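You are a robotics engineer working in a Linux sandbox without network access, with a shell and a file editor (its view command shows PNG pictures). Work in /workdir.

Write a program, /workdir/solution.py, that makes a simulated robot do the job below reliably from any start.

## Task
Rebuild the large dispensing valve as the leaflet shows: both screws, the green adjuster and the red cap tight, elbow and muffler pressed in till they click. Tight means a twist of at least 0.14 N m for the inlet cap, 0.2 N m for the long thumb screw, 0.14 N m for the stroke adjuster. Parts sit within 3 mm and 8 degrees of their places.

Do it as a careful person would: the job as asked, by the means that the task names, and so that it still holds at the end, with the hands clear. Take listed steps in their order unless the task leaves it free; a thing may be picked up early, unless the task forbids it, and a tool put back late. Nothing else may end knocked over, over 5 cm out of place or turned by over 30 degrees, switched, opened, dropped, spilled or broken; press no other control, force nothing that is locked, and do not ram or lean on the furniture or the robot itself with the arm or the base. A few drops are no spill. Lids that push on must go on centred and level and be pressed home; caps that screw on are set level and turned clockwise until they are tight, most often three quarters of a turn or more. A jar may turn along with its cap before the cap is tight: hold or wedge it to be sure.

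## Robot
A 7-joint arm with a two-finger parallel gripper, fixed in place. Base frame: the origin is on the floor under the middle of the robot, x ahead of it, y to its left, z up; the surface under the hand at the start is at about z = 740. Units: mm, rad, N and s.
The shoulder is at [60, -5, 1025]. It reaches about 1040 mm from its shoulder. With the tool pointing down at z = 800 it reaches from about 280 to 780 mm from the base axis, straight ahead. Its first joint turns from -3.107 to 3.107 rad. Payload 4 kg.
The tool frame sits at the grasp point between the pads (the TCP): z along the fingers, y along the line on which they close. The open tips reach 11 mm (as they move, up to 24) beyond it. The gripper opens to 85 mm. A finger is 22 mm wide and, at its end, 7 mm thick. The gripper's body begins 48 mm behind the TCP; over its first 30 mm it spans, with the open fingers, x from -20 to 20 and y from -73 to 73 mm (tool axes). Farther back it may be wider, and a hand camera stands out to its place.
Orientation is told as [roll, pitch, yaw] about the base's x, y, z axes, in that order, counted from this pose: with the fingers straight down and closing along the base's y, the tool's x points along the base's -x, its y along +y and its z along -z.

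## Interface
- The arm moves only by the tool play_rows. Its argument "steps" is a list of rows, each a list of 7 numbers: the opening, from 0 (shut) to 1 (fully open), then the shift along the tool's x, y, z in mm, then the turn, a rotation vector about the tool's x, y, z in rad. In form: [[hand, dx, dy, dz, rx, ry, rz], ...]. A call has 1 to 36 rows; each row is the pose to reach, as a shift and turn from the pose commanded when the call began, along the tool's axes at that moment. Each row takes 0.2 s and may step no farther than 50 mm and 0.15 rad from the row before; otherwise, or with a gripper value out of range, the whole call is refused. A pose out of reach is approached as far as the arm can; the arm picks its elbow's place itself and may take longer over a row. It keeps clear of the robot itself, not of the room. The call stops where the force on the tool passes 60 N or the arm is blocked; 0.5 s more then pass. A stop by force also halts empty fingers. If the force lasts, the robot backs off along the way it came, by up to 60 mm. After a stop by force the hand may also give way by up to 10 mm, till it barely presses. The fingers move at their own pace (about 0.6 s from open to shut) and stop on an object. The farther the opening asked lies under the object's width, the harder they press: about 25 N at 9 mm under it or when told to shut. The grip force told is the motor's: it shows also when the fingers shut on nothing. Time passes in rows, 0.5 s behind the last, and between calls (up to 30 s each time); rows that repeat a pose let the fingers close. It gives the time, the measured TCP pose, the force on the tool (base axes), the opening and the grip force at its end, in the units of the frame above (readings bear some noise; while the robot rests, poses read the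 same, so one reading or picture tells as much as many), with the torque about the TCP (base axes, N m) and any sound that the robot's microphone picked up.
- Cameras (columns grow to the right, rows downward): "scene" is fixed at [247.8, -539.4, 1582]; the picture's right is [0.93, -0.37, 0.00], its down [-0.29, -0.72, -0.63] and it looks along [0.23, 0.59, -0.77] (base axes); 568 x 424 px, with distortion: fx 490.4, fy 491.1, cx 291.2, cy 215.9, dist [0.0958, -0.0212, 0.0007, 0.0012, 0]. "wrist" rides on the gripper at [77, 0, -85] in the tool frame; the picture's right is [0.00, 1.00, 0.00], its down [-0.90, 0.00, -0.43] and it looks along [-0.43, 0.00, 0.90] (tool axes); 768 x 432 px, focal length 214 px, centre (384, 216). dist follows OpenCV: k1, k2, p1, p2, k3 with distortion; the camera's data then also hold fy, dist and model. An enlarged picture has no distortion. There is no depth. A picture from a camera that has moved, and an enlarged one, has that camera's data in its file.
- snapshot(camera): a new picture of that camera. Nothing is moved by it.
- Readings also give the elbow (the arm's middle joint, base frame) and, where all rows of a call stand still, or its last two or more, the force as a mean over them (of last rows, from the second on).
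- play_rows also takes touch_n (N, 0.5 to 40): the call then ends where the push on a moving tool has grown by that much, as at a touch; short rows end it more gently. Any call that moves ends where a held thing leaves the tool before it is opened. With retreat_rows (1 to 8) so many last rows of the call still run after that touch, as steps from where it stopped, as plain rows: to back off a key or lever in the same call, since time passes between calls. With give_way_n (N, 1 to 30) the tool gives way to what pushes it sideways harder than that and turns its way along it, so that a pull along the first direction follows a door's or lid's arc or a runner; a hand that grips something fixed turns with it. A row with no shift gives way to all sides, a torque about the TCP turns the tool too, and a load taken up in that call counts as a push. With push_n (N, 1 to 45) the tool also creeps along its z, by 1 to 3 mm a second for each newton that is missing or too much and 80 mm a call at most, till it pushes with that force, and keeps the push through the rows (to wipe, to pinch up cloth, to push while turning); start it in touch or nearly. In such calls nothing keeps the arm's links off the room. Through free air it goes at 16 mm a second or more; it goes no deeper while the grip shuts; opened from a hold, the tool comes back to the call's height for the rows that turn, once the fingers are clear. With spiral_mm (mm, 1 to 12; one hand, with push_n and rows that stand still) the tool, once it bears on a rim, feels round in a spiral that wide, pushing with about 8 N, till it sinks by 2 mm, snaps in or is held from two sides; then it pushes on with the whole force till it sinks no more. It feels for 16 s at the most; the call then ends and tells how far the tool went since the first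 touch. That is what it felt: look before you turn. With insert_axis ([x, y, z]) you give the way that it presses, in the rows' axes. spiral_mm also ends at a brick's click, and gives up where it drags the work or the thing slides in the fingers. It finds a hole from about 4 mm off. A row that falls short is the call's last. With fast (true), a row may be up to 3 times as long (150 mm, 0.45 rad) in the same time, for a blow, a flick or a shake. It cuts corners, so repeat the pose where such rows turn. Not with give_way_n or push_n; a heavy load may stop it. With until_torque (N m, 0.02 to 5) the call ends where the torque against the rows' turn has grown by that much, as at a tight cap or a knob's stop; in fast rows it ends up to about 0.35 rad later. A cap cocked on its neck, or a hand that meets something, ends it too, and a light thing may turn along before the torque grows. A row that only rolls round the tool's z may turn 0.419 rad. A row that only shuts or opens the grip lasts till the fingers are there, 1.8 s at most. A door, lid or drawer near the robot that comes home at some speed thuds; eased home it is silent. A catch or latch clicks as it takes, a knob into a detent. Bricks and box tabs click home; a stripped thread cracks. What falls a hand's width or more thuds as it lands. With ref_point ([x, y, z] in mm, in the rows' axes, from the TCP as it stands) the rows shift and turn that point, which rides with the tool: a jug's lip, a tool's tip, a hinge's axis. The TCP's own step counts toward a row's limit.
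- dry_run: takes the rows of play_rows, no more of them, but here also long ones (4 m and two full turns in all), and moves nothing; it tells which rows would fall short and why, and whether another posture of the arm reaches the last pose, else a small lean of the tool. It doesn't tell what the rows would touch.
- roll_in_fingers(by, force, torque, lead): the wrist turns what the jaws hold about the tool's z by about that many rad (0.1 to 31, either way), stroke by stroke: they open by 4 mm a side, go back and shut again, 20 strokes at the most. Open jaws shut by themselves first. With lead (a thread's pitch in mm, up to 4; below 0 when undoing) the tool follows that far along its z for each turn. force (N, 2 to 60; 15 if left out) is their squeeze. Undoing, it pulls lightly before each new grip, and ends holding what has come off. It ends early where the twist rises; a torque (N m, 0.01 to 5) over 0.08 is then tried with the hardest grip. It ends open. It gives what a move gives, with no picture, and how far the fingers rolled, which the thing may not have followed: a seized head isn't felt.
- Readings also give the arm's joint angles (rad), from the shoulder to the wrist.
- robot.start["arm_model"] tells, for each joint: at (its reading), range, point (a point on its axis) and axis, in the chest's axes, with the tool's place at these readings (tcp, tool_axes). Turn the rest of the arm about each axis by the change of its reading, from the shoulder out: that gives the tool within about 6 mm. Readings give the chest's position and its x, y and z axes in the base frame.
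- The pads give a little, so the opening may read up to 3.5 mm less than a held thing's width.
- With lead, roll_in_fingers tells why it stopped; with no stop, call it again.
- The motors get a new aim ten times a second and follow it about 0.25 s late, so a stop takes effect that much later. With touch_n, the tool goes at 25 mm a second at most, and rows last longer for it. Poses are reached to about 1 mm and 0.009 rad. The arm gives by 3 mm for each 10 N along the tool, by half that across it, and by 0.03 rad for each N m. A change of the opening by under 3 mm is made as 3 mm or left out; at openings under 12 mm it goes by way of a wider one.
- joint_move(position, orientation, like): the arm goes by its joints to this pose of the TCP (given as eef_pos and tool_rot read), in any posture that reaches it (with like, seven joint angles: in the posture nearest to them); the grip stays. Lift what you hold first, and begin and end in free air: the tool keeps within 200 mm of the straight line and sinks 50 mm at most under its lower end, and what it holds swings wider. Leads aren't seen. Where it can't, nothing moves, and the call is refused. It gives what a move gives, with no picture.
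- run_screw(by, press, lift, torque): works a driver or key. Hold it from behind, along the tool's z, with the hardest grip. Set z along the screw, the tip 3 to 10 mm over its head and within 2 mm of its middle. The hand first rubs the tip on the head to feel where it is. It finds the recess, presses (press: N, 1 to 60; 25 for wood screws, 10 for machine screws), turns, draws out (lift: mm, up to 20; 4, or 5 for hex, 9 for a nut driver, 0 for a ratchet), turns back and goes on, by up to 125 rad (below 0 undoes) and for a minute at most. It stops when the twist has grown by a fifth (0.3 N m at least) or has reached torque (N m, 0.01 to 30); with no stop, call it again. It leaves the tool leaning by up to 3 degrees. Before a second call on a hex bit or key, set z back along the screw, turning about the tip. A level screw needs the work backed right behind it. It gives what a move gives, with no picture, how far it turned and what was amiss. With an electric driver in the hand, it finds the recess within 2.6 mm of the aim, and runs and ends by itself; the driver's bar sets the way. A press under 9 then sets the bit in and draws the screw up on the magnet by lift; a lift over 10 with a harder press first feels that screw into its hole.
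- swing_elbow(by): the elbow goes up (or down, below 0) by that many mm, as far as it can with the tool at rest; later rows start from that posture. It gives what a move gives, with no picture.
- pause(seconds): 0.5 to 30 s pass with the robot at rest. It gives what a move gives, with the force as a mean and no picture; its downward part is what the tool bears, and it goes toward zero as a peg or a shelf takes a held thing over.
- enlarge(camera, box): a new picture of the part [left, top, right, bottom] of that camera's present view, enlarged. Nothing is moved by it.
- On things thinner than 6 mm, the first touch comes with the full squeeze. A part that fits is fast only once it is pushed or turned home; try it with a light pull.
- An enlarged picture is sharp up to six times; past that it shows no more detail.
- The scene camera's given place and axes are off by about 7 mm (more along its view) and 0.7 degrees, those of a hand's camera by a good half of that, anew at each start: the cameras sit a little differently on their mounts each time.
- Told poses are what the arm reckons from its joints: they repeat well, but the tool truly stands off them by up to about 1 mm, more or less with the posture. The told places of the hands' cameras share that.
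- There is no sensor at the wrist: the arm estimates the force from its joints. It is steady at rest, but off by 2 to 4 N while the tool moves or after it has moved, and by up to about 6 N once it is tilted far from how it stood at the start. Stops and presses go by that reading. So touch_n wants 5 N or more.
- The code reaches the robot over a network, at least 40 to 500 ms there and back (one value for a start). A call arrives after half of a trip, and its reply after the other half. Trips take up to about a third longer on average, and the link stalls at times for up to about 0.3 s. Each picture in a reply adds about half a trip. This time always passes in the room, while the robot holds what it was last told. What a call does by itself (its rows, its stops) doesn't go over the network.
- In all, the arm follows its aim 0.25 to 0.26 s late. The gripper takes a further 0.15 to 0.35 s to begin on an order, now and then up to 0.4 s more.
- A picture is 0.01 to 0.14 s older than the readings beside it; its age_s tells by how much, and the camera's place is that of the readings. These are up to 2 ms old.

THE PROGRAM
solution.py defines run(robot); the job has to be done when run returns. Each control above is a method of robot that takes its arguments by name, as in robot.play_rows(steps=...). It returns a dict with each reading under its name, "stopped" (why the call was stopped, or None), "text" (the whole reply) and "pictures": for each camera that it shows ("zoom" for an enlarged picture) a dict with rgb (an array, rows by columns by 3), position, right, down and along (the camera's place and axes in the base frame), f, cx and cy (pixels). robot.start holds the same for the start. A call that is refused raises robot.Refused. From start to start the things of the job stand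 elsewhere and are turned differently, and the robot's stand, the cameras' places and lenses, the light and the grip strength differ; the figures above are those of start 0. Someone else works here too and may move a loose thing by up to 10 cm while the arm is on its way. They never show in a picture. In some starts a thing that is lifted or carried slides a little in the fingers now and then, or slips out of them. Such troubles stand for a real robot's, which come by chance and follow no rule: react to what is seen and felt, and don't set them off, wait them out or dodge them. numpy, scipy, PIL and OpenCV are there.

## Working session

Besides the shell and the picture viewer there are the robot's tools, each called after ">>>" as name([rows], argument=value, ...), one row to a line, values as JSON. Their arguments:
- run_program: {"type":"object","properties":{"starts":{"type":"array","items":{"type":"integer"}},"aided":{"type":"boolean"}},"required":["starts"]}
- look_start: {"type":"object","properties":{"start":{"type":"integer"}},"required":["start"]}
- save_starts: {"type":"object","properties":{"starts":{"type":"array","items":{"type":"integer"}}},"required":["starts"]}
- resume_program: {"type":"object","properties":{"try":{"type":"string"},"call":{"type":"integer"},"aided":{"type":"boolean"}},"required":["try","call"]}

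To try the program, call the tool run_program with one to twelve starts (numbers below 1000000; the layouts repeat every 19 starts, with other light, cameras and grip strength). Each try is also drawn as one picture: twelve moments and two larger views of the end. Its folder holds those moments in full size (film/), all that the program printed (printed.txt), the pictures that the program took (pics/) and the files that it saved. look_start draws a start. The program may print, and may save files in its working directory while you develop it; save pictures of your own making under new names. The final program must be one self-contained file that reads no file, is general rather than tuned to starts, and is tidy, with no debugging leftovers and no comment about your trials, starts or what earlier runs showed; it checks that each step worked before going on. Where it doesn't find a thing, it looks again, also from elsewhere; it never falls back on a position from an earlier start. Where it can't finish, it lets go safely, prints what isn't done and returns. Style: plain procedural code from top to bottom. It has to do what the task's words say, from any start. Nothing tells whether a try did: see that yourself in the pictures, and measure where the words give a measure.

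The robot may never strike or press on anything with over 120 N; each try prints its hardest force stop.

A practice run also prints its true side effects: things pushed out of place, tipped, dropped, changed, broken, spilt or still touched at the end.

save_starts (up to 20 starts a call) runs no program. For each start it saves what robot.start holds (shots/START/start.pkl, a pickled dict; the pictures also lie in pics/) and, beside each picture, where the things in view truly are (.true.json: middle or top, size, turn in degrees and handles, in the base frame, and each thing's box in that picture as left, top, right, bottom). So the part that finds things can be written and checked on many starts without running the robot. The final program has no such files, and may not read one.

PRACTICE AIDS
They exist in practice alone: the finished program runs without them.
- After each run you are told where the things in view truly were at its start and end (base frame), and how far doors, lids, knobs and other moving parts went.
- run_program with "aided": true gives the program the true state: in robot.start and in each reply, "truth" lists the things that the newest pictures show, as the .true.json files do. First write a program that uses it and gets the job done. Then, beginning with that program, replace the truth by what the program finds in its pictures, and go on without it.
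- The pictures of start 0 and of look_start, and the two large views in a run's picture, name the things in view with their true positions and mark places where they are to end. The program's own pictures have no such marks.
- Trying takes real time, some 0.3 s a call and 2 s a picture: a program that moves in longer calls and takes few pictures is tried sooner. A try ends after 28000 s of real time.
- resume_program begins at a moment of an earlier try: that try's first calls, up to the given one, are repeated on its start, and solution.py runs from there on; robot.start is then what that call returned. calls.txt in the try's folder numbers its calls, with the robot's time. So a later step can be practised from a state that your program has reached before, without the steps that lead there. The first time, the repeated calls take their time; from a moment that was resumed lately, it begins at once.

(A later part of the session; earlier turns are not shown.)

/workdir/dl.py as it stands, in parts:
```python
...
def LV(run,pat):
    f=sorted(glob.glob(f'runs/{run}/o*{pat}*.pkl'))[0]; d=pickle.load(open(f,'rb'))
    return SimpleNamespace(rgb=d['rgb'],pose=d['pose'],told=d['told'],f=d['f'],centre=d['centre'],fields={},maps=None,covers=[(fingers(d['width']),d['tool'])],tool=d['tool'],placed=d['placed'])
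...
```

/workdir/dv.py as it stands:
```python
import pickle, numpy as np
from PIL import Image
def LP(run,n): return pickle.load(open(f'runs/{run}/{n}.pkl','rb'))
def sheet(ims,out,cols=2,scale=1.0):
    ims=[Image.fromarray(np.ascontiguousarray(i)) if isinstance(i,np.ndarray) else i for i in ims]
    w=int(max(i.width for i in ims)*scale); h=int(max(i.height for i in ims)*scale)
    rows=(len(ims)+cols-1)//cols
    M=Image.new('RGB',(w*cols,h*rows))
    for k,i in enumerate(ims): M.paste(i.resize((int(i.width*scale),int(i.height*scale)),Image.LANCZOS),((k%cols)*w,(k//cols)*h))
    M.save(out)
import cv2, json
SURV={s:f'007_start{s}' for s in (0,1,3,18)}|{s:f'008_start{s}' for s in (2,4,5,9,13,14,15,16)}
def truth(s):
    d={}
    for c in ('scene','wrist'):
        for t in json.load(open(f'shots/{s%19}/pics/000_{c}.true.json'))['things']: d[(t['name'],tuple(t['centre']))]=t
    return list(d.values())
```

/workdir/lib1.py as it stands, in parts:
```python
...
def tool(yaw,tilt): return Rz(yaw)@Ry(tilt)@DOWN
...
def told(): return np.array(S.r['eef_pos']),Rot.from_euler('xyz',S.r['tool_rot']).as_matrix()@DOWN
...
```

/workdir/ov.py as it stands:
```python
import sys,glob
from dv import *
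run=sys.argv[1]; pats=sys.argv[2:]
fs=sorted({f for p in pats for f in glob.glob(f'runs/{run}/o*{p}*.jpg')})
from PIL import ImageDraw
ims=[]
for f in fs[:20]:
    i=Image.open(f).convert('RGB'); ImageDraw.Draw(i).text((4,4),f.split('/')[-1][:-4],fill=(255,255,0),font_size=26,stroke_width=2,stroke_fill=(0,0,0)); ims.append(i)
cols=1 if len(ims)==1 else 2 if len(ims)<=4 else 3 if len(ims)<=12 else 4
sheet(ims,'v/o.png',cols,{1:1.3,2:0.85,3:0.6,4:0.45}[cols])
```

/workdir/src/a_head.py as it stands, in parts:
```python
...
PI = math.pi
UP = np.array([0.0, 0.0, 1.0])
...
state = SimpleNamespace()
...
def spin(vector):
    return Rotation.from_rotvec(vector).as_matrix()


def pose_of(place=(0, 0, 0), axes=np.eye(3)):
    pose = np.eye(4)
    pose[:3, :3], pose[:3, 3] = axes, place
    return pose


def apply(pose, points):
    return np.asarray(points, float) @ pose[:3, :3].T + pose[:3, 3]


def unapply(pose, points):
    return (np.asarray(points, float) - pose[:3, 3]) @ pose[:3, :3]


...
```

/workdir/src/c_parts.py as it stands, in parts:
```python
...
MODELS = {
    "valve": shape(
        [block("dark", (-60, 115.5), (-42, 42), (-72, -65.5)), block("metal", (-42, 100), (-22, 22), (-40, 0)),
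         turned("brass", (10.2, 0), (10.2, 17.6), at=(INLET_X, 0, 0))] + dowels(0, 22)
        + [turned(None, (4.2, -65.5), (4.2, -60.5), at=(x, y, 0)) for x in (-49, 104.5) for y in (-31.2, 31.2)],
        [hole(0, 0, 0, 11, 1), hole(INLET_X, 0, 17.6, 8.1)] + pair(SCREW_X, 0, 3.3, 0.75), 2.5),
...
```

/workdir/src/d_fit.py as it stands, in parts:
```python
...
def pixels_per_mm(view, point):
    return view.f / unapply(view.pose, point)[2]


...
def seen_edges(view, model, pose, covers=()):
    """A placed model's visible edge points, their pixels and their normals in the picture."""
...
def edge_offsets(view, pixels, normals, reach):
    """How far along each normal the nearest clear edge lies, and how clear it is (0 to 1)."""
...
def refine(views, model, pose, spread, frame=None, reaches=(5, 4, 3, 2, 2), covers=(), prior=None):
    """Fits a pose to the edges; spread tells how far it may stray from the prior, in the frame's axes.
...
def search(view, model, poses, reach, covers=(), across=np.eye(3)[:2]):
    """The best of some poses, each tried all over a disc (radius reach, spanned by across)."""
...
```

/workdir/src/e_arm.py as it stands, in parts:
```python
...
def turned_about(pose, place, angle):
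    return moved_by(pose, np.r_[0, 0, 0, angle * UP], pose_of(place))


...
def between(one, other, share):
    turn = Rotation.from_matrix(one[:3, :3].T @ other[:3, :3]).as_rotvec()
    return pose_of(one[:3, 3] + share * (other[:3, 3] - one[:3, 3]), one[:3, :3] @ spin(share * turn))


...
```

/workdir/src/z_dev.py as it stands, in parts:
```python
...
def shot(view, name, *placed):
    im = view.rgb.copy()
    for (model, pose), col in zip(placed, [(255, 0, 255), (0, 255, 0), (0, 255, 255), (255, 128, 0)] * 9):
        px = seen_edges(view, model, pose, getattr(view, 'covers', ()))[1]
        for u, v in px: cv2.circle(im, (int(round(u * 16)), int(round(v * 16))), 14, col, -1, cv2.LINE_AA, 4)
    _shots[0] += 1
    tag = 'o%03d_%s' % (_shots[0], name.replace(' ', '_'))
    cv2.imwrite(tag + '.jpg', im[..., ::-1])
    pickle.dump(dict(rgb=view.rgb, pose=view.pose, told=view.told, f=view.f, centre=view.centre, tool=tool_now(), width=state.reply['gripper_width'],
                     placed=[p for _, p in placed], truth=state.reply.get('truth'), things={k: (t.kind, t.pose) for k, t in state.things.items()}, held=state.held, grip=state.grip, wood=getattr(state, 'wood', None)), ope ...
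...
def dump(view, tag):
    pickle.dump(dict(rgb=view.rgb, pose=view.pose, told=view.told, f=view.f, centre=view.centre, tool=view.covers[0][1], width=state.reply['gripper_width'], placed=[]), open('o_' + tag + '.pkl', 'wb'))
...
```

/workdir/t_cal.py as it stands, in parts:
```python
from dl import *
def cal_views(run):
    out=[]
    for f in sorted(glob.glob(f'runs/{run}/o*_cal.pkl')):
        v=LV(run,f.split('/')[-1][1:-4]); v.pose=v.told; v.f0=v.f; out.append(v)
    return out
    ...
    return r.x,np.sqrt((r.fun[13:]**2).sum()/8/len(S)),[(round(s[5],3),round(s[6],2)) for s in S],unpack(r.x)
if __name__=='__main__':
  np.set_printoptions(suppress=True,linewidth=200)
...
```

>>> run_program(starts=[22,24,33,32,29,38], aided=true)

```text
start 22: the program ran to its end; ended at 337 s after 189 calls; force stops 0; side effects: none; picture: runs/022_start22/film.png
truly, at the start (base frame, mm): carbide seat middle [623.0, 314.0, 749.0], turned 153.0 degrees; lantern ring middle [369.0, 185.0, 747.0], turned 179.0 degrees; stem packing middle [347.0, 74.0, 746.0], turned -54.0 degrees; isolator plate middle [614.0, -60.0, 746.0], turned -131.0 degrees; air cylinder middle [439.0, -127.0, 767.0], turned -175.0 degrees; buffer ring middle [744.0, 349.0, 746.0], turned 61.0 degrees; closing spring middle [390.0, 118.0, 753.0], turned -127.0 degrees; spring cup middle [360.0, 288.0, 745.0], turned -118.0 degrees; cylinder cover middle [382.0, -253.0, 755.0], turned 48.0 degrees; inlet strainer middle [300.0, 40.0, 754.0], turned 71.0 degrees; needle piston middle [365.0, -403.0, 754.0], turned 9.0 degrees; inlet cap middle [454.0, 177.0, 755.0], turned 135.0 degrees; long thumb screw middle [568.0, -188.0, 803.0], turned -90.0 degrees; long thumb screw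 middle [568.0, -312.0, 803.0], turned -90.0 degrees; stroke adjuster middle [537.0, 16.0, 751.0], turned -67.0 degrees; air elbow middle [450.0, 297.0, 746.0], turned -24.0 degrees
truly, at the end (base frame, mm): lantern ring middle [468.0, -20.0, 803.0], turned 14.0 degrees; stem packing middle [468.0, -21.0, 817.0], turned 179.0 degrees; isolator plate middle [468.0, -20.0, 818.0], turned 90.0 degrees; air cylinder middle [468.0, -20.0, 851.0], turned 90.0 degrees; buffer ring middle [468.0, -20.0, 838.0], turned -56.0 degrees; closing spring middle [390.0, 118.0, 753.0], turned -127.0 degrees; spring cup middle [360.0, 288.0, 745.0], turned -118.0 degrees; cylinder cover middle [382.0, -253.0, 755.0], turned 48.0 degrees; needle piston middle [365.0, -403.0, 754.0], turned 9.0 degrees; inlet cap middle [468.0, 62.0, 835.0], turned 9.0 degrees; long thumb screw middle [568.0, -188.0, 803.0], turned -90.0 degrees; long thumb screw middle [568.0, -312.0, 803.0], turned -90.0 degrees; stroke adjuster middle [537.0, 16.0, 751.0], turned -67.0 degrees; air elbow middle [450.0, 297.0, 746.0], turned -24.0 degrees; exhaust muffler middle [514.0, 248.0, 749.0], turned 113.0 degrees
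Stopped: the hand finds no way to take the piston. Not done: piston, spring, cup, cover, first screw, second screw, adjuster, elbow, muffler.
[  99] stock {'piston': 0.22} missing ['second screw']
[ 324] grip buffer ring [0.41, 0.53] [-0.032, -0.009, -0.064, 0.007] [0.22, -0.02, -1.0, -0.03] SLID
done 8

start 24: the program ran to its end; ended at 611 s after 353 calls; force stops 0; side effects: none; picture: runs/022_start24/film.png
truly, at the start (base frame, mm): carbide seat middle [395.0, 256.0, 749.0], turned -99.0 degrees; lantern ring middle [511.0, -165.0, 747.0], turned 155.0 degrees; stem packing middle [348.0, 205.0, 746.0], turned -90.0 degrees; isolator plate middle [716.0, -344.0, 746.0], turned 12.0 degrees; air cylinder middle [355.0, -209.0, 767.0], turned 32.0 degrees; buffer ring middle [583.0, 125.0, 746.0], turned -142.0 degrees; closing spring middle [461.0, 320.0, 753.0], turned 47.0 degrees; spring cup middle [310.0, 249.0, 745.0], turned -24.0 degrees; cylinder cover middle [393.0, -31.0, 755.0], turned -17.0 degrees; inlet strainer middle [600.0, 80.0, 754.0], turned 19.0 degrees; needle piston middle [537.0, -326.0, 754.0], turned 162.0 degrees; inlet cap middle [683.0, -20.0, 755.0], turned 178.0 degrees; long thumb screw middle [618.0, -188.0, 803.0], turned -90.0 degrees; long thumb screw middle [618.0, -312.0, 803.0], turned -90.0 degrees; stroke adjuster middle [627.0, 18.0, 751.0], turned 90.0 degrees; air elbow middle [416.0, 58.0, 746.0], turned -20.0 degrees
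truly, at the end (base frame, mm): isolator plate middle [518.0, -20.0, 818.0], turned -90.0 degrees; air cylinder middle [518.0, -20.0, 851.0], turned -90.0 degrees; spring cup middle [518.0, -20.0, 883.0], turned -167.0 degrees; cylinder cover middle [518.0, -55.0, 885.0], turned -90.0 degrees; inlet cap middle [518.0, 62.0, 835.0], turned -146.0 degrees; long thumb screw middle [518.0, 15.0, 869.0], turned -163.0 degrees; long thumb screw middle [619.0, -312.0, 804.0], turned -97.0 degrees; stroke adjuster middle [627.0, 18.0, 751.0], turned 90.0 degrees; air elbow middle [416.0, 58.0, 746.0], turned -20.0 degrees; exhaust muffler middle [439.0, 77.0, 749.0], turned 19.0 degrees
Stopped: the second screw can't be found. Not done: second screw, adjuster, elbow, muffler.
[ 102] stock {} missing ['second screw']
[ 315] grip buffer ring [0.4, 0.6] [-0.67, 0.3, -0.06, 0.01] [0.25, 0.58, -2.04, -0.02] SLID
[ 365] grip piston [0.23, 0.38] [0.33, 0.26, 0.03, -0.0] [3.8, 0.32, -3.33, 0.01] SLID
[ 546] stock {'elbow': 0.21} missing ['second screw']
[ 600] stock {} missing ['second screw']
done 13

start 33: the program ran to its end; ended at 334 s after 189 calls; force stops 0; side effects: none; picture: runs/022_start33/film.png
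truly, at the start (base frame, mm): carbide seat middle [378.0, 7.0, 749.0], turned 99.0 degrees; lantern ring middle [611.0, 230.0, 747.0], turned 160.0 degrees; stem packing middle [719.0, 130.0, 746.0], turned 138.0 degrees; isolator plate middle [557.0, -294.0, 746.0], turned -92.0 degrees; air cylinder middle [463.0, -321.0, 767.0], turned -139.0 degrees; buffer ring middle [716.0, 47.0, 746.0], turned -130.0 degrees; closing spring middle [415.0, 299.0, 753.0], turned -36.0 degrees; spring cup middle [532.0, 130.0, 745.0], turned -177.0 degrees; cylinder cover middle [446.0, -102.0, 755.0], turned 143.0 degrees; inlet strainer middle [578.0, -118.0, 754.0], turned 58.0 degrees; needle piston middle [636.0, -23.0, 754.0], turned 65.0 degrees; inlet cap middle [592.0, 159.0, 755.0], turned 10.0 degrees; long thumb screw middle [668.0, -188.0, 803.0], turned -90.0 degrees; long thumb screw middle [668.0, -312.0, 803.0], turned -90.0 degrees; stroke adjuster middle [707.0, 204.0, 751.0], turned 40.0 degrees; air elbow middle [484.0, 13.0, 746.0], turned -151.0 degrees
truly, at the end (base frame, mm): lantern ring middle [568.0, -20.0, 803.0], turned 77.0 degrees; stem packing middle [568.0, -20.0, 817.0], turned -98.0 degrees; isolator plate middle [568.0, -20.0, 818.0], turned 90.0 degrees; air cylinder middle [568.0, -20.0, 851.0], turned 90.0 degrees; buffer ring middle [568.0, -20.0, 838.0], turned -3.0 degrees; closing spring middle [415.0, 299.0, 753.0], turned -36.0 degrees; spring cup middle [532.0, 130.0, 745.0], turned -177.0 degrees; cylinder cover middle [446.0, -102.0, 755.0], turned 143.0 degrees; needle piston middle [636.0, -23.0, 754.0], turned 65.0 degrees; inlet cap middle [568.0, 62.0, 835.0], turned -117.0 degrees; long thumb screw middle [668.0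, -188.0, 803.0], turned -90.0 degrees; stroke adjuster middle [707.0, 204.0, 751.0], turned 40.0 degrees; air elbow middle [484.0, 13.0, 746.0], turned -151.0 degrees; exhaust muffler middle [656.0, 51.0, 749.0], turned 2.0 degrees
Stopped: the hand finds no way to take the piston. Not done: piston, spring, cup, cover, first screw, second screw, adjuster, elbow, muffler.
[  96] stock {'piston': 0.29} missing []
[ 322] grip buffer ring [0.32, 0.5] [0.116, 0.016, 0.141, 0.018] [0.05, -0.1, 1.59, -0.06] SLID
done 8

start 32: the program ran to its end; ended at 596 s after 304 calls; force stops 0; side effects: none; picture: runs/022_start32/film.png
truly, at the start (base frame, mm): carbide seat middle [669.0, 324.0, 749.0], turned -86.0 degrees; lantern ring middle [517.0, 267.0, 747.0], turned -56.0 degrees; stem packing middle [497.0, 96.0, 746.0], turned 3.0 degrees; isolator plate middle [463.0, -93.0, 746.0], turned 104.0 degrees; air cylinder middle [723.0, 68.0, 767.0], turned 2.0 degrees; buffer ring middle [622.0, 330.0, 746.0], turned -174.0 degrees; closing spring middle [455.0, 153.0, 753.0], turned 164.0 degrees; spring cup middle [649.0, 229.0, 745.0], turned -179.0 degrees; cylinder cover middle [584.0, -78.0, 755.0], turned -128.0 degrees; inlet strainer middle [472.0, 314.0, 754.0], turned -40.0 degrees; needle piston middle [437.0, -183.0, 754.0], turned 170.0 degrees; inlet cap middle [596.0, 282.0, 755.0], turned -83.0 degrees; long thumb screw middle [718.0, -88.0, 803.0], turned -90.0 degrees; long thumb screw middle [718.0, -212.0, 803.0], turned -90.0 degrees; stroke adjuster middle [699.0, 160.0, 751.0], turned -22.0 degrees; air elbow middle [776.0, 345.0, 746.0], turned 168.0 degrees
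truly, at the end (base frame, mm): isolator plate middle [618.0, 80.0, 818.0], turned 90.0 degrees; air cylinder middle [618.0, 80.0, 851.0], turned -90.0 degrees; cylinder cover middle [619.0, 45.0, 886.0], turned -90.0 degrees; inlet cap middle [618.0, 162.0, 835.0], turned 149.0 degrees; long thumb screw middle [618.0, 45.0, 869.0], turned -179.0 degrees; long thumb screw middle [618.0, 115.0, 869.0], turned -162.0 degrees; stroke adjuster middle [699.0, 160.0, 751.0], turned -22.0 degrees; air elbow middle [776.0, 345.0, 746.0], turned 168.0 degrees; exhaust muffler middle [417.0, 340.0, 749.0], turned -48.0 degrees
Stopped: the hand finds no way to take the adjuster. Not done: adjuster, elbow, muffler.
[ 101] stock {'valve': 0.26} missing []
[ 122] grip strainer [0.4, 0.68] [-0.7, 0.18, -0.06, -0.0] [-0.02, 0.29, -1.85, 0.01] SLID
[ 150] grip cap [0.26, 0.36] [0.102, 0.052, -0.022, -0.005] [-0.01, 0.29, -3.08, 0.09] SLID
[ 159] SPIRAL stopped in row 3: it sank and bears again, or is held from two sides; the commanded pose is now the measured one 0]]
stopped in row 3: i
[ 178] grip seat [0.11, 0.58] [-0.085, 0.165, 0.035, 0.001] [0.0, 0.19, -3.0, -0.01] SLID
[ 203] grip lantern ring [0.14, 0.56] [0.005, 0.031, 0.019, -0.002] [0.12, 0.08, -2.59, -0.02] SLID
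[ 223] grip packing [0.33, 0.45] [-0.25, 0.14, -0.07, 0.01] [0.08, 0.34, -1.39, -0.05] SLID
[ 243] grip plate [0.25, 0.45] [0.082, 0.131, -0.073, -0.01] [0.26, 0.39, -1.21, -0.03] SLID
[ 287] grip cylinder [0.22, 0.33] [1.01, 0.11, -0.25, 0.01] [0.25, -0.26, -1.46, -0.04] SLID
[ 310] SPIRAL None 001, 1.0]]
[ 334] grip buffer ring [0.37, 0.51] [-0.68, 0.2, -0.12, 0.01] [-0.04, 0.7, -2.15, -0.06] SLID
[ 443] grip cup [0.13, 0.62] [-0.147, 0.11, 0.007, -0.001] [0.15, 0.27, -2.6, -0.02] SLID
done 14

start 29: the program ran to its end; ended at 868 s after 477 calls; force stops 0; side effects: none; picture: runs/022_start29/film.png
truly, at the start (base frame, mm): carbide seat middle [404.0, -22.0, 749.0], turned -5.0 degrees; lantern ring middle [716.0, 382.0, 747.0], turned -124.0 degrees; stem packing middle [464.0, 281.0, 746.0], turned 58.0 degrees; isolator plate middle [408.0, 66.0, 746.0], turned -136.0 degrees; air cylinder middle [353.0, -152.0, 767.0], turned -145.0 degrees; buffer ring middle [308.0, 10.0, 746.0], turned -57.0 degrees; closing spring middle [510.0, 181.0, 753.0], turned -94.0 degrees; spring cup middle [361.0, 283.0, 745.0], turned -156.0 degrees; cylinder cover middle [492.0, -247.0, 755.0], turned -123.0 degrees; inlet strainer middle [654.0, 51.0, 754.0], turned -45.0 degrees; needle piston middle [455.0, -87.0, 754.0], turned 3.0 degrees; inlet cap middle [481.0, 337.0, 755.0], turned 170.0 degrees; long thumb screw middle [618.0, -138.0, 803.0], turned -90.0 degrees; long thumb screw middle [618.0, -262.0, 803.0], turned -90.0 degrees; stroke adjuster middle [653.0, 108.0, 751.0], turned -143.0 degrees; air elbow middle [554.0, 356.0, 746.0], turned -133.0 degrees
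truly, at the end (base frame, mm): isolator plate middle [518.0, 30.0, 818.0], turned -89.0 degrees; air cylinder middle [518.0, 30.0, 851.0], turned 90.0 degrees; cylinder cover middle [519.0, -5.0, 886.0], turned -90.0 degrees; inlet cap middle [518.0, 112.0, 835.0], turned 26.0 degrees; long thumb screw middle [518.0, -5.0, 869.0], turned -168.0 degrees; long thumb screw middle [518.0, 65.0, 869.0], turned -100.0 degrees; stroke adjuster middle [518.0, 30.0, 921.0], turned -78.0 degrees; air elbow middle [449.0, 285.0, 746.0], turned -58.0 degrees; exhaust muffler middle [355.0, 202.0, 749.0], turned -147.0 degrees; leaflet middle [804.0, 88.0, 873.0], turned -89.0 degrees
Stopped: the elbow didn't get into its place. Not done: elbow, muffler.
[ 102] stock {'piston': 0.29, 'strainer': 0.22} missing []
[ 129] grip strainer [0.52, 0.66] [0.44, -0.46, -0.0, 0.01] [-0.04, -0.75, 0.79, 0.02] SLID
[ 253] grip packing [0.26, 0.6] [-0.11, -0.197, -0.004, -0.001] [0.15, -0.82, -0.18, -0.02] SLID
[ 330] grip buffer ring [0.44, 0.6] [-0.23, -0.16, -0.05, 0.01] [0.35, -0.23, -1.46, -0.03] SLID
[ 416] grip spring [0.37, 0.48] [0.02, -0.37, 0.07, -0.01] [0.07, -0.65, 0.95, -0.07] SLID
[ 445] grip cup [0.28, 0.65] [-0.44, -0.36, -0.03, 0.0] [0.01, -0.84, -1.23, -0.01] SLID
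[ 494] grip screw [0.44, 0.57] [-0.28, -0.38, -0.02, 0.0] [0.04, -0.56, -1.15, -0.05] SLID
[ 516] SPIRAL None 0.0, 1.0]]
[ 542] SPIRAL None 0.0, 1.0]]
[ 553] found again first screw <[608.5, -312.96, 742.85] [-1.6631, 0.6995, 1.8181]> 0.28
[ 686] grip adjuster [0.16, 0.38] [-0.38, -0.55, -0.04, 0.01] [-1.44, -0.81, -0.67, -0.0] SLID
[ 728] travel cut None (374.45234433445495, 1.7533955727091726)
done 15

start 38: the program ran to its end; ended at 746 s after 375 calls; force stops 0; side effects: none; picture: runs/022_start38/film.png
truly, at the start (base frame, mm): carbide seat middle [512.0, 265.0, 749.0], turned -171.0 degrees; lantern ring middle [531.0, -117.0, 747.0], turned -157.0 degrees; stem packing middle [322.0, 54.0, 746.0], turned 122.0 degrees; isolator plate middle [641.0, -68.0, 746.0], turned -3.0 degrees; air cylinder middle [353.0, -213.0, 767.0], turned 40.0 degrees; buffer ring middle [447.0, 218.0, 746.0], turned 150.0 degrees; closing spring middle [662.0, 16.0, 753.0], turned -165.0 degrees; spring cup middle [409.0, 49.0, 745.0], turned -129.0 degrees; cylinder cover middle [476.0, -241.0, 755.0], turned 113.0 degrees; inlet strainer middle [412.0, -65.0, 754.0], turned 67.0 degrees; needle piston middle [348.0, -96.0, 754.0], turned -165.0 degrees; inlet cap middle [674.0, 77.0, 755.0], turned 119.0 degrees; long thumb screw middle [618.0, -188.0, 803.0], turned -90.0 degrees; long thumb screw middle [618.0, -312.0, 803.0], turned -90.0 degrees; stroke adjuster middle [350.0, 227.0, 751.0], turned -41.0 degrees; air elbow middle [414.0, 110.0, 746.0], turned 109.0 degrees
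truly, at the end (base frame, mm): isolator plate middle [518.0, -20.0, 818.0], turned -90.0 degrees; air cylinder middle [518.0, -19.0, 851.0], turned -90.0 degrees; cylinder cover middle [518.0, -54.0, 886.0], turned -90.0 degrees; inlet cap middle [518.0, 62.0, 835.0], turned -98.0 degrees; long thumb screw middle [518.0, 15.0, 869.0], turned -162.0 degrees; long thumb screw middle [518.0, -55.0, 869.0], turned -145.0 degrees; stroke adjuster middle [518.0, -19.0, 921.0], turned -89.0 degrees; air elbow middle [524.0, -89.0, 903.0], turned -92.0 degrees; exhaust muffler middle [518.0, -119.0, 908.0], turned -147.0 degrees
[ 108] stock {'piston': 0.21} missing []
done 17
```

```bash
cd /workdir; for s in 22 24 33 32 29 38; do echo == $s; grep -h "mount\|screw in" runs/022_start$s/log.txt | cut -c1-170; done; grep -h "cal " runs/022_start32/log.txt;  for s in 32 38; do echo == $s; grep -h "grip\|truth" runs/022_start$s/log.txt | cut -c8-170 | paste - - | head -15; done
```

```text
== 22
[  72] mount <[-1.59, -0.36, 1.18] [0.0032, -0.0057, -0.0032]> lens 1.005 valve <[468.14, -19.4, 812.65] [-0.0, -0.0, 1.5746]> 6
[  99] screw in rack 0.32 [-1.22, 62.86, 4.0]
[  99] screw in rack 0.00 [-1.65, -0.78, 4.0]
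[  99] screw in rack 0.30 [-0.05, -63.07, 4.0]
== 24
[  75] mount <[1.22, -0.91, -4.44] [-0.0031, -0.0023, 0.0025]> lens 0.999 valve <[517.9, -19.96, 812.96] [-0.0, -0.0, 1.5724]> 6
[ 102] screw in rack 0.30 [-0.06, 62.0, 4.0]
[ 102] screw in rack 0.00 [-2.73, -8.56, 4.0]
[ 102] screw in rack 0.27 [-0.04, -62.75, 4.0]
[ 546] screw in rack 0.00 [-5.1, 64.57, 4.0]
[ 546] screw in rack 0.00 [-3.5, -0.04, 4.0]
[ 546] screw in rack 0.29 [1.75, -62.94, 4.0]
[ 600] screw in rack 0.00 [-3.67, 63.74, 4.0]
[ 600] screw in rack 0.00 [-4.18, 0.0, 4.0]
[ 600] screw in rack 0.28 [1.61, -62.86, 4.0]
== 33
[  69] mount <[1.05, 2.43, -8.15] [-0.0019, -0.0007, -0.002]> lens 0.991 valve <[568.27, -20.25, 813.18] [0.0, 0.0, 1.5698]> 6
[  96] screw in rack 0.36 [-0.88, -62.82, 4.0]
[  96] screw in rack 0.05 [4.25, 1.06, 4.0]
[  96] screw in rack 0.32 [-0.07, 63.05, 4.0]
== 32
[  73] mount <[2.64, -0.02, 7.2] [0.0051, 0.0091, -0.005]> lens 1.008 valve <[617.64, 80.53, 812.7] [-0.0, -0.0, 1.5784]> 6
[ 101] screw in rack 0.35 [1.12, -63.08, 4.0]
[ 101] screw in rack 0.04 [2.83, 1.14, 4.0]
[ 101] screw in rack 0.38 [-0.5, 63.78, 4.0]
== 29
[  75] mount <[-0.55, 0.03, -2.92] [0.0084, -0.0127, 0.001]> lens 0.992 valve <[517.73, 29.57, 813.22] [0.0, 0.0, 1.5624]> 6
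[ 102] screw in rack 0.35 [-2.56, -64.4, 4.0]
[ 102] screw in rack 0.01 [-1.73, 0.9, 4.0]
[ 102] screw in rack 0.35 [1.26, 63.96, 4.0]
== 38
[  80] mount <[1.5, -2.84, -5.34] [0.0004, -0.01, 0.0087]> lens 0.995 valve <[518.26, -20.18, 812.79] [0.0, 0.0, 1.5644]> 6
[ 108] screw in rack 0.31 [-0.48, 61.82, 4.0]
[ 108] screw in rack 0.00 [-2.56, -0.87, 4.0]
[ 108] screw in rack 0.36 [-1.05, -63.55, 4.0]
[  54] cal 0.70 <[622.35, 83.55, 810.97] [0.004, -0.01, 1.5688]> 1.05
[  57] cal 0.49 <[620.99, 81.69, 812.31] [-0.0005, -0.0086, 1.5696]> 1.05
[  62] cal 0.72 <[615.91, 85.91, 811.57] [0.0086, 0.0081, 1.5712]> 1.04
[  65] cal 0.52 <[616.95, 85.19, 813.34] [0.0102, 0.0106, 1.5703]> 1.05
[  70] cal 0.47 <[612.28, 80.99, 815.2] [-0.0068, 0.0125, 1.574]> 1.01
[  73] cal 0.56 <[613.35, 79.64, 814.34] [0.007, 0.0019, 1.5709]> 1.05
== 32
grip strainer [0.4, 0.68] [-0.7, 0.18, -0.06, -0.0] [-0.02, 0.29, -1.85, 0.01] SLID	   truth strainer [0.82, -0.66, -0.3] tilt 0 yaw -166.00
grip cap [0.26, 0.36] [0.102, 0.052, -0.022, -0.005] [-0.01, 0.29, -3.08, 0.09] SLID	   truth cap [0.6, 0.29, -0.5] tilt 0 yaw 151.00
grip seat [0.11, 0.58] [-0.085, 0.165, 0.035, 0.001] [0.0, 0.19, -3.0, -0.01] SLID	   truth seat [0.55, -0.02, -0.5] tilt 0 yaw -175.00
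grip lantern ring [0.14, 0.56] [0.005, 0.031, 0.019, -0.002] [0.12, 0.08, -2.59, -0.02] SLID	   truth lantern ring [0.62, -0.18, 0.4] tilt 1 yaw 178.00
grip packing [0.33, 0.45] [-0.25, 0.14, -0.07, 0.01] [0.08, 0.34, -1.39, -0.05] SLID	   truth packing [0.21, -1.58, 0.6] tilt 0 yaw -33.00
grip plate [0.25, 0.45] [0.082, 0.131, -0.073, -0.01] [0.26, 0.39, -1.21, -0.03] SLID	   truth plate [0.1, -1.7, 1.1] tilt 0 yaw 90.00
grip cylinder [0.22, 0.33] [1.01, 0.11, -0.25, 0.01] [0.25, -0.26, -1.46, -0.04] SLID	   truth cylinder [0.09, -1.84, -0.1] tilt 0 yaw -89.00
grip buffer ring [0.37, 0.51] [-0.68, 0.2, -0.12, 0.01] [-0.04, 0.7, -2.15, -0.06] SLID	   truth buffer ring [0.17, -0.96, 0.5] tilt 1 yaw 59.00
grip piston [0.55, 0.5] [0.29, 0.17, -0.03, 0.01] [0.44, 0.13, 0.24, 0.05] 	   truth piston [-0.02, -0.41, -1.49] tilt 0 yaw 169.00
grip spring [0.44, 0.49] [0.038, 0.123, -0.081, 0.0] [0.08, 0.14, 0.33, -0.1] 	   truth spring [0.21, -1.7, 1.3] tilt 0 yaw 56.00
grip cup [0.13, 0.62] [-0.147, 0.11, 0.007, -0.001] [0.15, 0.27, -2.6, -0.02] SLID	   truth cup [0.41, -0.68, 0.8] tilt 0 yaw 30.00
grip cover [0.29, 0.56] [0.07, -0.03, -0.32, 0.01] [0.39, 0.13, -2.94, -0.0] SLID	   truth cover [0.09, -0.6, 0.15] tilt 0 yaw -90.00
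grip screw [0.42, 0.39] [-0.12, 0.23, -0.01, 0.0] [0.04, 0.24, -4.85, -0.04] 	   truth screw [-0.55, -0.99, 0.5] tilt 1 yaw -162.00
grip screw [0.36, 0.41] [-0.21, 0.11, -0.02, 0.0] [0.09, 0.42, -2.49, 0.01] 	   truth screw [-0.09, -0.51, -0.5] tilt 0 yaw 180.00
== 38
grip strainer [0.62, 0.61] [-0.21, 0.41, -0.02, 0.01] [-0.04, 0.47, -0.28, 0.01] 	   truth strainer [-1.3, -0.63, -0.4] tilt 1 yaw -5.00
grip cap [0.64, 0.64] [0.25, -0.24, -0.03, -0.0] [0.12, -0.25, 0.11, -0.01] 	   truth cap [0.11, -0.79, -0.1] tilt 0 yaw -97.00
grip seat [0.57, 0.57] [0.13, 0.158, -0.121, -0.004] [0.15, 0.162, -0.168, -0.006] 	   truth seat [-0.86, 0.12, 0.1] tilt 0 yaw 63.00
grip lantern ring [0.56, 0.58] [-0.098, 0.108, -0.184, -0.005] [0.18, 0.14, -0.59, -0.0] 	   truth lantern ring [-0.47, -0.07, -0.1] tilt 0 yaw -174.00
grip packing [0.57, 0.58] [-0.04, 0.22, -0.13, -0.01] [0.12, 0.23, -0.38, -0.01] 	   truth packing [-0.95, 0.23, 0.2] tilt 0 yaw 14.00
grip plate [0.69, 0.69] [-0.29, 0.2, -0.33, -0.01] [-0.0, 0.23, -0.79, -0.01] 	   truth plate [-0.55, 0.28, 0.4] tilt 0 yaw -90.00
grip cylinder [0.64, 0.65] [0.09, -0.02, -0.42, -0.01] [0.18, -0.01, -0.58, -0.0] 	   truth cylinder [-0.36, 0.06, 0.2] tilt 0 yaw -90.00
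grip buffer ring [0.57, 0.64] [-0.07, 0.06, -0.34, -0.02] [0.39, 0.17, -0.99, -0.02] 	   truth buffer ring [-0.95, -0.13, -0.4] tilt 0 yaw 24.00
grip piston [0.45, 0.48] [-0.89, 0.54, 0.01, 0.01] [-1.07, 0.64, -0.51, -0.05] 	   truth piston [-1.0, 1.24, -0.41] tilt 1 yaw -169.00
grip spring [0.56, 0.54] [-0.31, 0.16, 0.02, -0.01] [-0.08, 0.19, -0.71, -0.01] 	   truth spring [-0.36, -0.18, 1.3] tilt 0 yaw 33.00
grip cup [0.6, 0.61] [-0.2, 0.37, -0.09, -0.01] [-0.01, 0.39, -0.38, -0.01] 	   truth cup [-0.99, 0.15, -0.0] tilt 0 yaw 86.00
grip cover [0.66, 0.69] [-0.25, 0.28, -0.47, -0.0] [-0.15, 0.32, -0.79, -0.0] 	   truth cover [0.0, 0.61, -0.22] tilt 0 yaw -90.00
grip screw [0.49, 0.54] [0.148, 0.019, 0.04, 0.01] [-0.0, -0.15, 0.58, -0.08] 	   truth screw [0.05, -1.4, -0.2] tilt 0 yaw -162.00
grip screw [0.44, 0.43] [0.081, 0.117, -0.017, 0.006] [0.056, 0.053, -0.172, 0.058] 	   truth screw [-0.25, -0.26, -0.6] tilt 0 yaw -144.00
grip adjuster [0.33, 0.29] [-0.43, 0.17, -0.04, 0.01] [-0.82, 0.26, -0.66, 0.04] 	   truth adjuster [-0.05, 0.97, -0.39] tilt 0 yaw -89.00
```

```bash
cd /workdir; python3 ov.py 022_start32 insert
```

```text
(no output)
```

View /workdir/v/o.png

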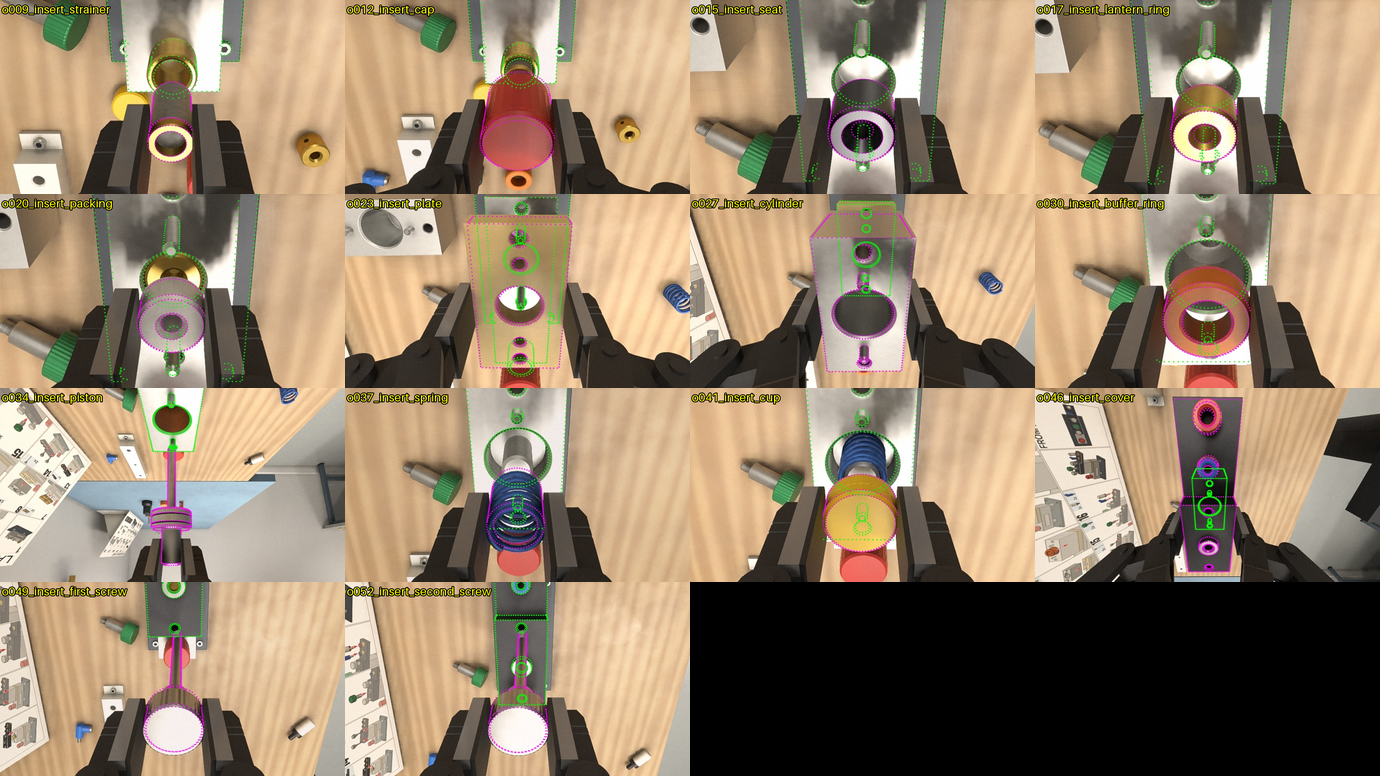

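```bash
cd /workdir; python3 - <<'E'
from dl import *
np.set_printoptions(suppress=True,linewidth=200,precision=4)
for s in (32,38):
    R=[]
    for f in sorted(glob.glob(f'runs/022_start{s}/o0*.pkl')):
        d=pickle.load(open(f,'rb')); r=np.linalg.inv(d['tool'])@d['told']; R.append(np.r_[r[:3,3],Rotation.from_matrix(r[:3,:3]).as_rotvec()])
    R=np.array(R); print(R.mean(0),R.std(0)); print(R[:4])
ims=[]
for f in ('022_start38/o_w04','022_start32/o_w04'):
    d=pickle.load(open(f'runs/{f}.pkl','rb')); ims.append(cv2.resize(d['rgb'][200:432,192:576],None,fx=2,fy=2,interpolation=cv2.INTER_CUBIC)); print(d['width'])
ims+=[LV('022_start38','013').rgb,LV('022_start38','refit_cover').rgb]
sheet(ims,'v/o.png',2,1)
E
```

```text
[ 76.5302   0.0101 -85.8115  -0.3487  -0.3486   1.5423] [0.4036 0.289  0.2951 0.0007 0.0009 0.0007]
[[ 76.2094  -0.0267 -85.5738  -0.3474  -0.3486   1.5416]
 [ 76.7838   0.1732 -85.9469  -0.3489  -0.3492   1.5414]
 [ 76.9829  -0.317  -85.527   -0.3491  -0.3488   1.5429]
 [ 76.38    -0.3646 -86.2786  -0.3489  -0.3489   1.5414]]
[ 76.6661   0.1989 -85.6892  -0.3486  -0.3488   1.541 ] [0.3818 0.3428 0.2072 0.0009 0.0012 0.0008]
[[ 76.1625   0.242  -85.768   -0.3492  -0.3482   1.5403]
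 [ 76.9736   0.8342 -85.5462  -0.3484  -0.3498   1.5405]
 [ 76.9008  -0.1308 -85.5989  -0.3486  -0.3492   1.5413]
 [ 75.9781  -0.0095 -86.1461  -0.3479  -0.3454   1.5408]]
85.2
85.3
```

View /workdir/v/o.png

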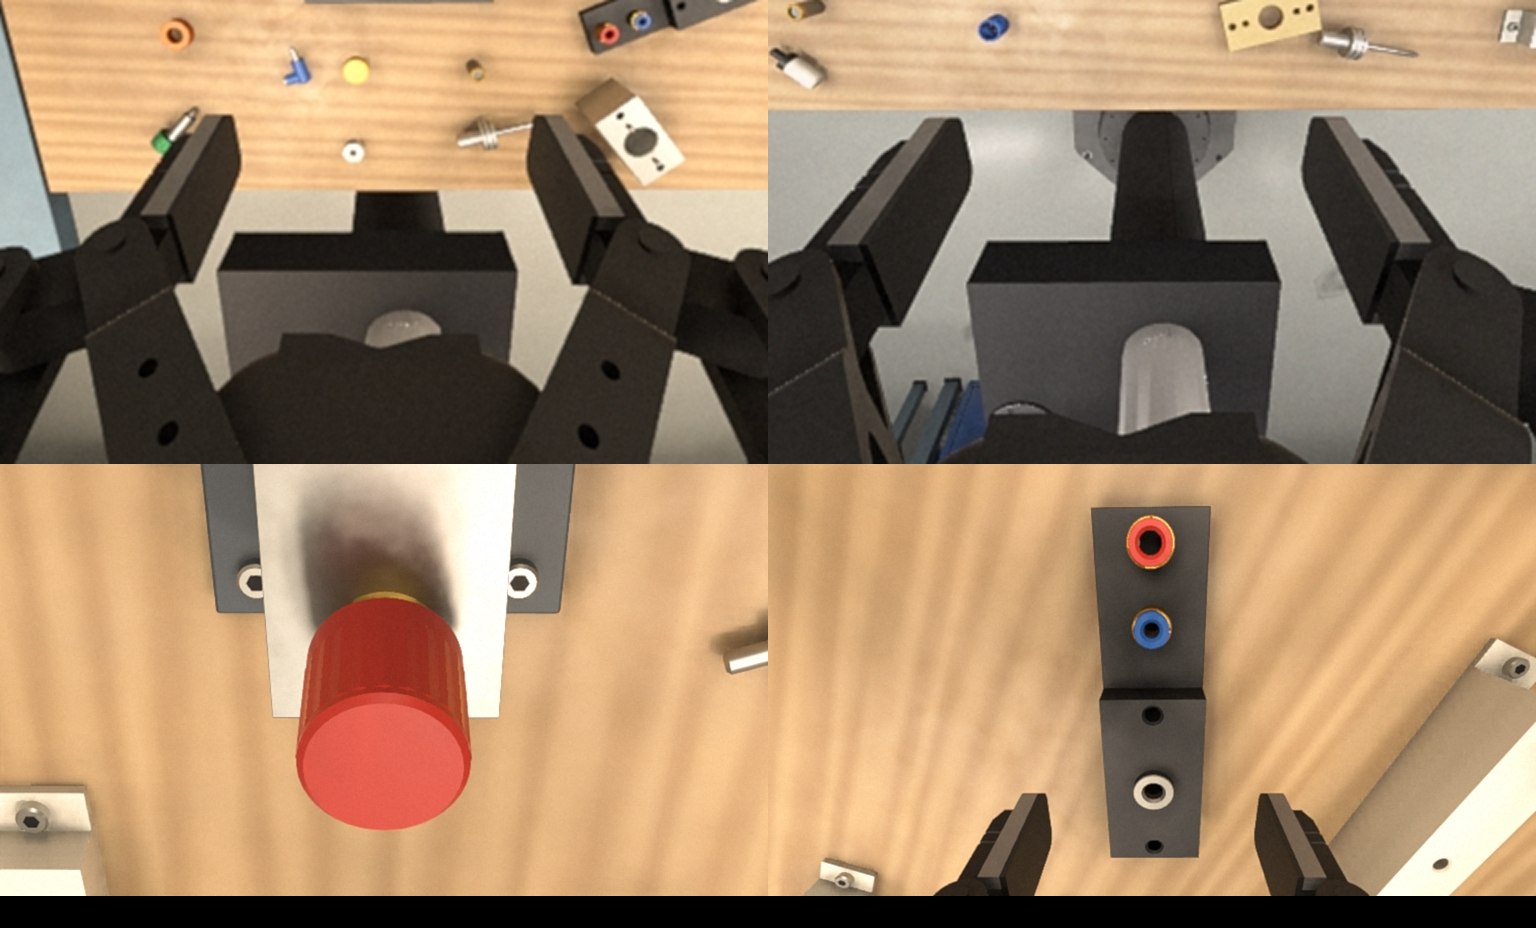

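```bash
cd /workdir; cat > t_cal2.py <<'E'
from dl import *
from t_cal import cal_views
np.set_printoptions(suppress=True,linewidth=200,precision=3)
state.mount=np.eye(4); state.lens=1; shot=lambda *a:None
import dl; dl.shot=shot
REL=pose_of([76.6,0.1,-85.7],spin([-0.3487,-0.3487,1.5417]))
def sights_of(run,n=3):
    vs=cal_views(run); model=MODELS['valve']; S=[]
    p0=pose_of(np.r_[np.mean([v.placed[0][:2,3] for v in vs],0),812],spin(PI/2*UP))
    for v in vs:
        tried=[]
        for lens in np.linspace(0.93,1.07,9):
            v.f=v.f0*lens; tried.append(search(v,model,[p0],16,v.covers)+(v.f,))
        p,_,v.f=max(tried,key=lambda r:r[1]); ms=[]
        for it in range(n):
            p,m=refine([v],model,p,(8,8,12,.03,.03,.03),covers=v.covers,reaches=(6,5,4,3,2)); ms.append(round(m,2))
        pts,px,nr=seen_edges(v,model,p,v.covers)
        off,cl=edge_offsets(v,px,nr,2); w=cl/(1+(2.5*off/2)**2)**2
        S.append(SimpleNamespace(told=v.told,tool=v.tool,f0=v.f0,centre=v.centre,loc=unapply(p,pts),px=px+off[:,None]*nr,nr=nr,w=w/w.sum(),ms=ms,scale=pixels_per_mm(v,p[:3,3])))
    return p0,S
if __name__=='__main__':
  D={}
  for run in sys.argv[1].split(','):
    p0,S=D[run]=sights_of(run); print(run,[s.ms for s in S])
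    for mode in ('told','tool','mean'):
        def misfit(x):
            mount=pose_of(x[:3],spin(x[3:6])); pose=turned_about(pose_of(x[7:10])@p0,p0[:3,3],x[10]); out=[x/[4,4,4,.01,.01,.01,.03,20,20,1,.1]]
            for s in S:
                cam={'told':s.told,'tool':s.tool@REL,'mean':between(s.told,s.tool@REL,.5)}[mode]
                l=unapply(cam@mount,apply(pose,s.loc)); u=l[:,:2]/l[:,2:]*(1+x[6])
                out.append(((u*s.f0+s.centre-s.px)*s.nr).sum(1)/s.scale*np.sqrt(60*s.w))
            return np.concatenate(out)
        r=optimize.least_squares(misfit,np.zeros(11),x_scale='jac'); print('  ',mode,'rms %.3f'%np.sqrt((r.fun[11:]**2).sum()/360),r.x)
  pickle.dump(D,open('v/sights_%s.pkl'%sys.argv[2],'wb'))
E
python3 t_cal2.py 022_start22,022_start24,022_start33 a > v/a.txt 2>&1 & python3 t_cal2.py 022_start32,022_start29,022_start38 b > v/b.txt 2>&1; wait; cat v/a.txt v/b.txt
```

```text
022_start22 [[0.7, 0.7, 0.7], [0.71, 0.71, 0.71], [0.68, 0.72, 0.73], [0.6, 0.61, 0.61], [0.65, 0.65, 0.65], [0.73, 0.73, 0.72]]
   told rms 0.363 [-1.538 -0.1    0.482  0.004 -0.005 -0.002 -0.01   0.482  0.981  0.904  0.003]
   tool rms 0.367 [-1.436 -0.753  0.31   0.003 -0.006 -0.001 -0.008  0.327  1.41   0.395  0.003]
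   mean rms 0.361 [-1.487 -0.426  0.397  0.004 -0.006 -0.002 -0.009  0.405  1.195  0.65   0.003]
022_start24 [[0.7, 0.7, 0.7], [0.62, 0.65, 0.65], [0.65, 0.66, 0.67], [0.62, 0.63, 0.63], [0.59, 0.62, 0.64], [0.66, 0.66, 0.66]]
   told rms 0.255 [ 1.145 -0.549 -1.781 -0.002 -0.002  0.001  0.002  0.087 -0.573  1.163  0.003]
   tool rms 0.221 [ 1.452 -1.389 -1.067 -0.002 -0.003  0.003  0.002  0.246 -0.309  0.311  0.   ]
   mean rms 0.231 [ 1.298 -0.969 -1.423 -0.002 -0.003  0.002  0.002  0.167 -0.442  0.737  0.002]
022_start33 [[0.68, 0.68, 0.68], [0.48, 0.5, 0.59], [0.56, 0.59, 0.65], [0.56, 0.55, 0.55], [0.61, 0.62, 0.62], [0.58, 0.59, 0.59]]
   told rms 0.449 [ 1.096  1.839 -2.671 -0.002 -0.001 -0.004  0.012 -0.618 -0.278  0.314  0.001]
   tool rms 0.417 [ 1.003  1.231 -1.377 -0.002 -0.001 -0.003  0.012 -0.7    0.268 -0.793  0.001]
   mean rms 0.427 [ 1.049  1.534 -2.023 -0.002 -0.001 -0.003  0.012 -0.659 -0.005 -0.24   0.001]
022_start32 [[0.7, 0.7, 0.7], [0.52, 0.54, 0.54], [0.7, 0.71, 0.71], [0.55, 0.61, 0.61], [0.63, 0.65, 0.66], [0.56, 0.57, 0.57]]
   told rms 0.499 [ 3.1    0.157  2.895  0.006  0.006 -0.001 -0.003  0.437 -1.703  0.315  0.003]
   tool rms 0.494 [ 3.016  0.1    3.221  0.008  0.006  0.    -0.001  0.515 -1.897 -0.674  0.002]
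   mean rms 0.493 [ 3.058  0.128  3.059  0.007  0.006 -0.    -0.002  0.476 -1.8   -0.18   0.003]
022_start29 [[0.69, 0.7, 0.7], [0.58, 0.57, 0.57], [0.65, 0.65, 0.66], [0.59, 0.62, 0.61], [0.62, 0.65, 0.65], [0.63, 0.63, 0.63]]
   told rms 0.411 [-0.423  0.212 -1.799  0.009 -0.013 -0.003  0.006  0.735  1.485  1.295 -0.005]
   tool rms 0.387 [-0.39  -0.11  -0.613  0.011 -0.013 -0.004  0.008  0.412  1.881 -0.355 -0.003]
   mean rms 0.390 [-0.407  0.05  -1.208  0.01  -0.013 -0.003  0.007  0.573  1.683  0.47  -0.004]
022_start38 [[0.7, 0.7, 0.7], [0.57, 0.59, 0.59], [0.59, 0.66, 0.68], [0.56, 0.6, 0.6], [0.64, 0.63, 0.63], [0.62, 0.63, 0.63]]
   told rms 0.510 [ 1.431 -3.187 -4.424 -0.    -0.009  0.006  0.017  1.038  0.524  0.308 -0.004]
   tool rms 0.561 [ 1.879 -3.965 -3.756 -0.    -0.011  0.007  0.018  1.334  0.297 -0.845 -0.006]
   mean rms 0.532 [ 1.654 -3.576 -4.086 -0.    -0.01   0.006  0.017  1.186  0.41  -0.269 -0.005]
```

```bash
cd /workdir; sed -i 's/told=view.told, f=view.f,/told=view.told, f=view.f, told_f=view.told_f,/' src/z_dev.py; python3 - <<'E'
s=open('t_cal.py').read()
s=s.replace("v.pose=v.told; v.f0=v.f; out.append(v)","v.pose=v.told; v.f0=v.f=told_f(run,v); out.append(v)")
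s=s.replace("def cal_views(run):","""_J={}
def told_f(run,v):
    if run not in _J: _J[run]=[json.load(open(f)) for f in sorted(glob.glob(f'runs/{run}/pics/*zoom.json'))]
    return min(_J[run],key=lambda j:np.abs(np.array(j['position'])-v.told[:3,3]).sum()+abs(j['cx']-.5-v.centre[0])+abs(j['cy']-.5-v.centre[1])+abs(j['f']/v.f-1))['f']
def cal_views(run):""")
open('t_cal.py','w').write(s)
E
python3 t_cal2.py 022_start22,022_start24,022_start33 a > v/a.txt 2>&1 & python3 t_cal2.py 022_start32,022_start29,022_start38 b > v/b.txt 2>&1; wait; cat v/a.txt v/b.txt | grep -v "^0"
```

```text
   told rms 0.186 [-1.561 -0.123  1.587  0.004 -0.006 -0.003  0.     0.5    1.31   0.982  0.003]
   tool rms 0.209 [-1.467 -0.764  1.426  0.003 -0.006 -0.002  0.002  0.348  1.738  0.476  0.004]
   mean rms 0.191 [-1.514 -0.443  1.507  0.003 -0.006 -0.002  0.001  0.424  1.524  0.729  0.004]
   told rms 0.233 [ 1.1   -0.708 -3.179 -0.002 -0.002  0.002 -0.009  0.007 -0.517  1.006  0.002]
   tool rms 0.223 [ 1.427 -1.534 -2.485 -0.003 -0.003  0.005 -0.008  0.168 -0.256  0.158 -0.001]
   mean rms 0.220 [ 1.264 -1.121 -2.831 -0.002 -0.002  0.004 -0.008  0.088 -0.387  0.582  0.   ]
   told rms 0.290 [ 1.205  1.932 -8.697 -0.003 -0.001 -0.004 -0.007 -0.624 -0.64   0.924  0.001]
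   tool rms 0.274 [ 1.134  1.325 -7.423 -0.002 -0.001 -0.003 -0.007 -0.71  -0.108 -0.193  0.001]
   mean rms 0.273 [ 1.17   1.628 -8.058 -0.003 -0.001 -0.003 -0.007 -0.667 -0.374  0.365  0.001]
   told rms 0.250 [ 3.101  0.253  7.801  0.006  0.007 -0.001  0.012  0.521 -2.     0.565  0.003]
   tool rms 0.253 [ 3.01   0.179  8.156  0.008  0.006  0.     0.013  0.603 -2.196 -0.423  0.002]
   mean rms 0.244 [ 3.056  0.215  7.979  0.007  0.006 -0.001  0.013  0.562 -2.098  0.071  0.002]
   told rms 0.201 [-0.425  0.137 -3.643  0.009 -0.013 -0.004 -0.002  0.816  1.692  1.152 -0.004]
   tool rms 0.175 [-0.402 -0.169 -2.33   0.011 -0.013 -0.005 -0.002  0.479  2.074 -0.472 -0.002]
   mean rms 0.167 [-0.413 -0.016 -2.988  0.01  -0.013 -0.005 -0.002  0.647  1.883  0.34  -0.003]
   told rms 0.276 [ 1.543 -2.783 -5.616  0.001 -0.01   0.006 -0.004  1.124  0.579  0.803 -0.004]
   tool rms 0.299 [ 1.985 -3.573 -4.902  0.    -0.011  0.007 -0.003  1.417  0.354 -0.361 -0.006]
   mean rms 0.280 [ 1.763 -3.178 -5.255  0.    -0.011  0.007 -0.003  1.271  0.466  0.221 -0.005]
```

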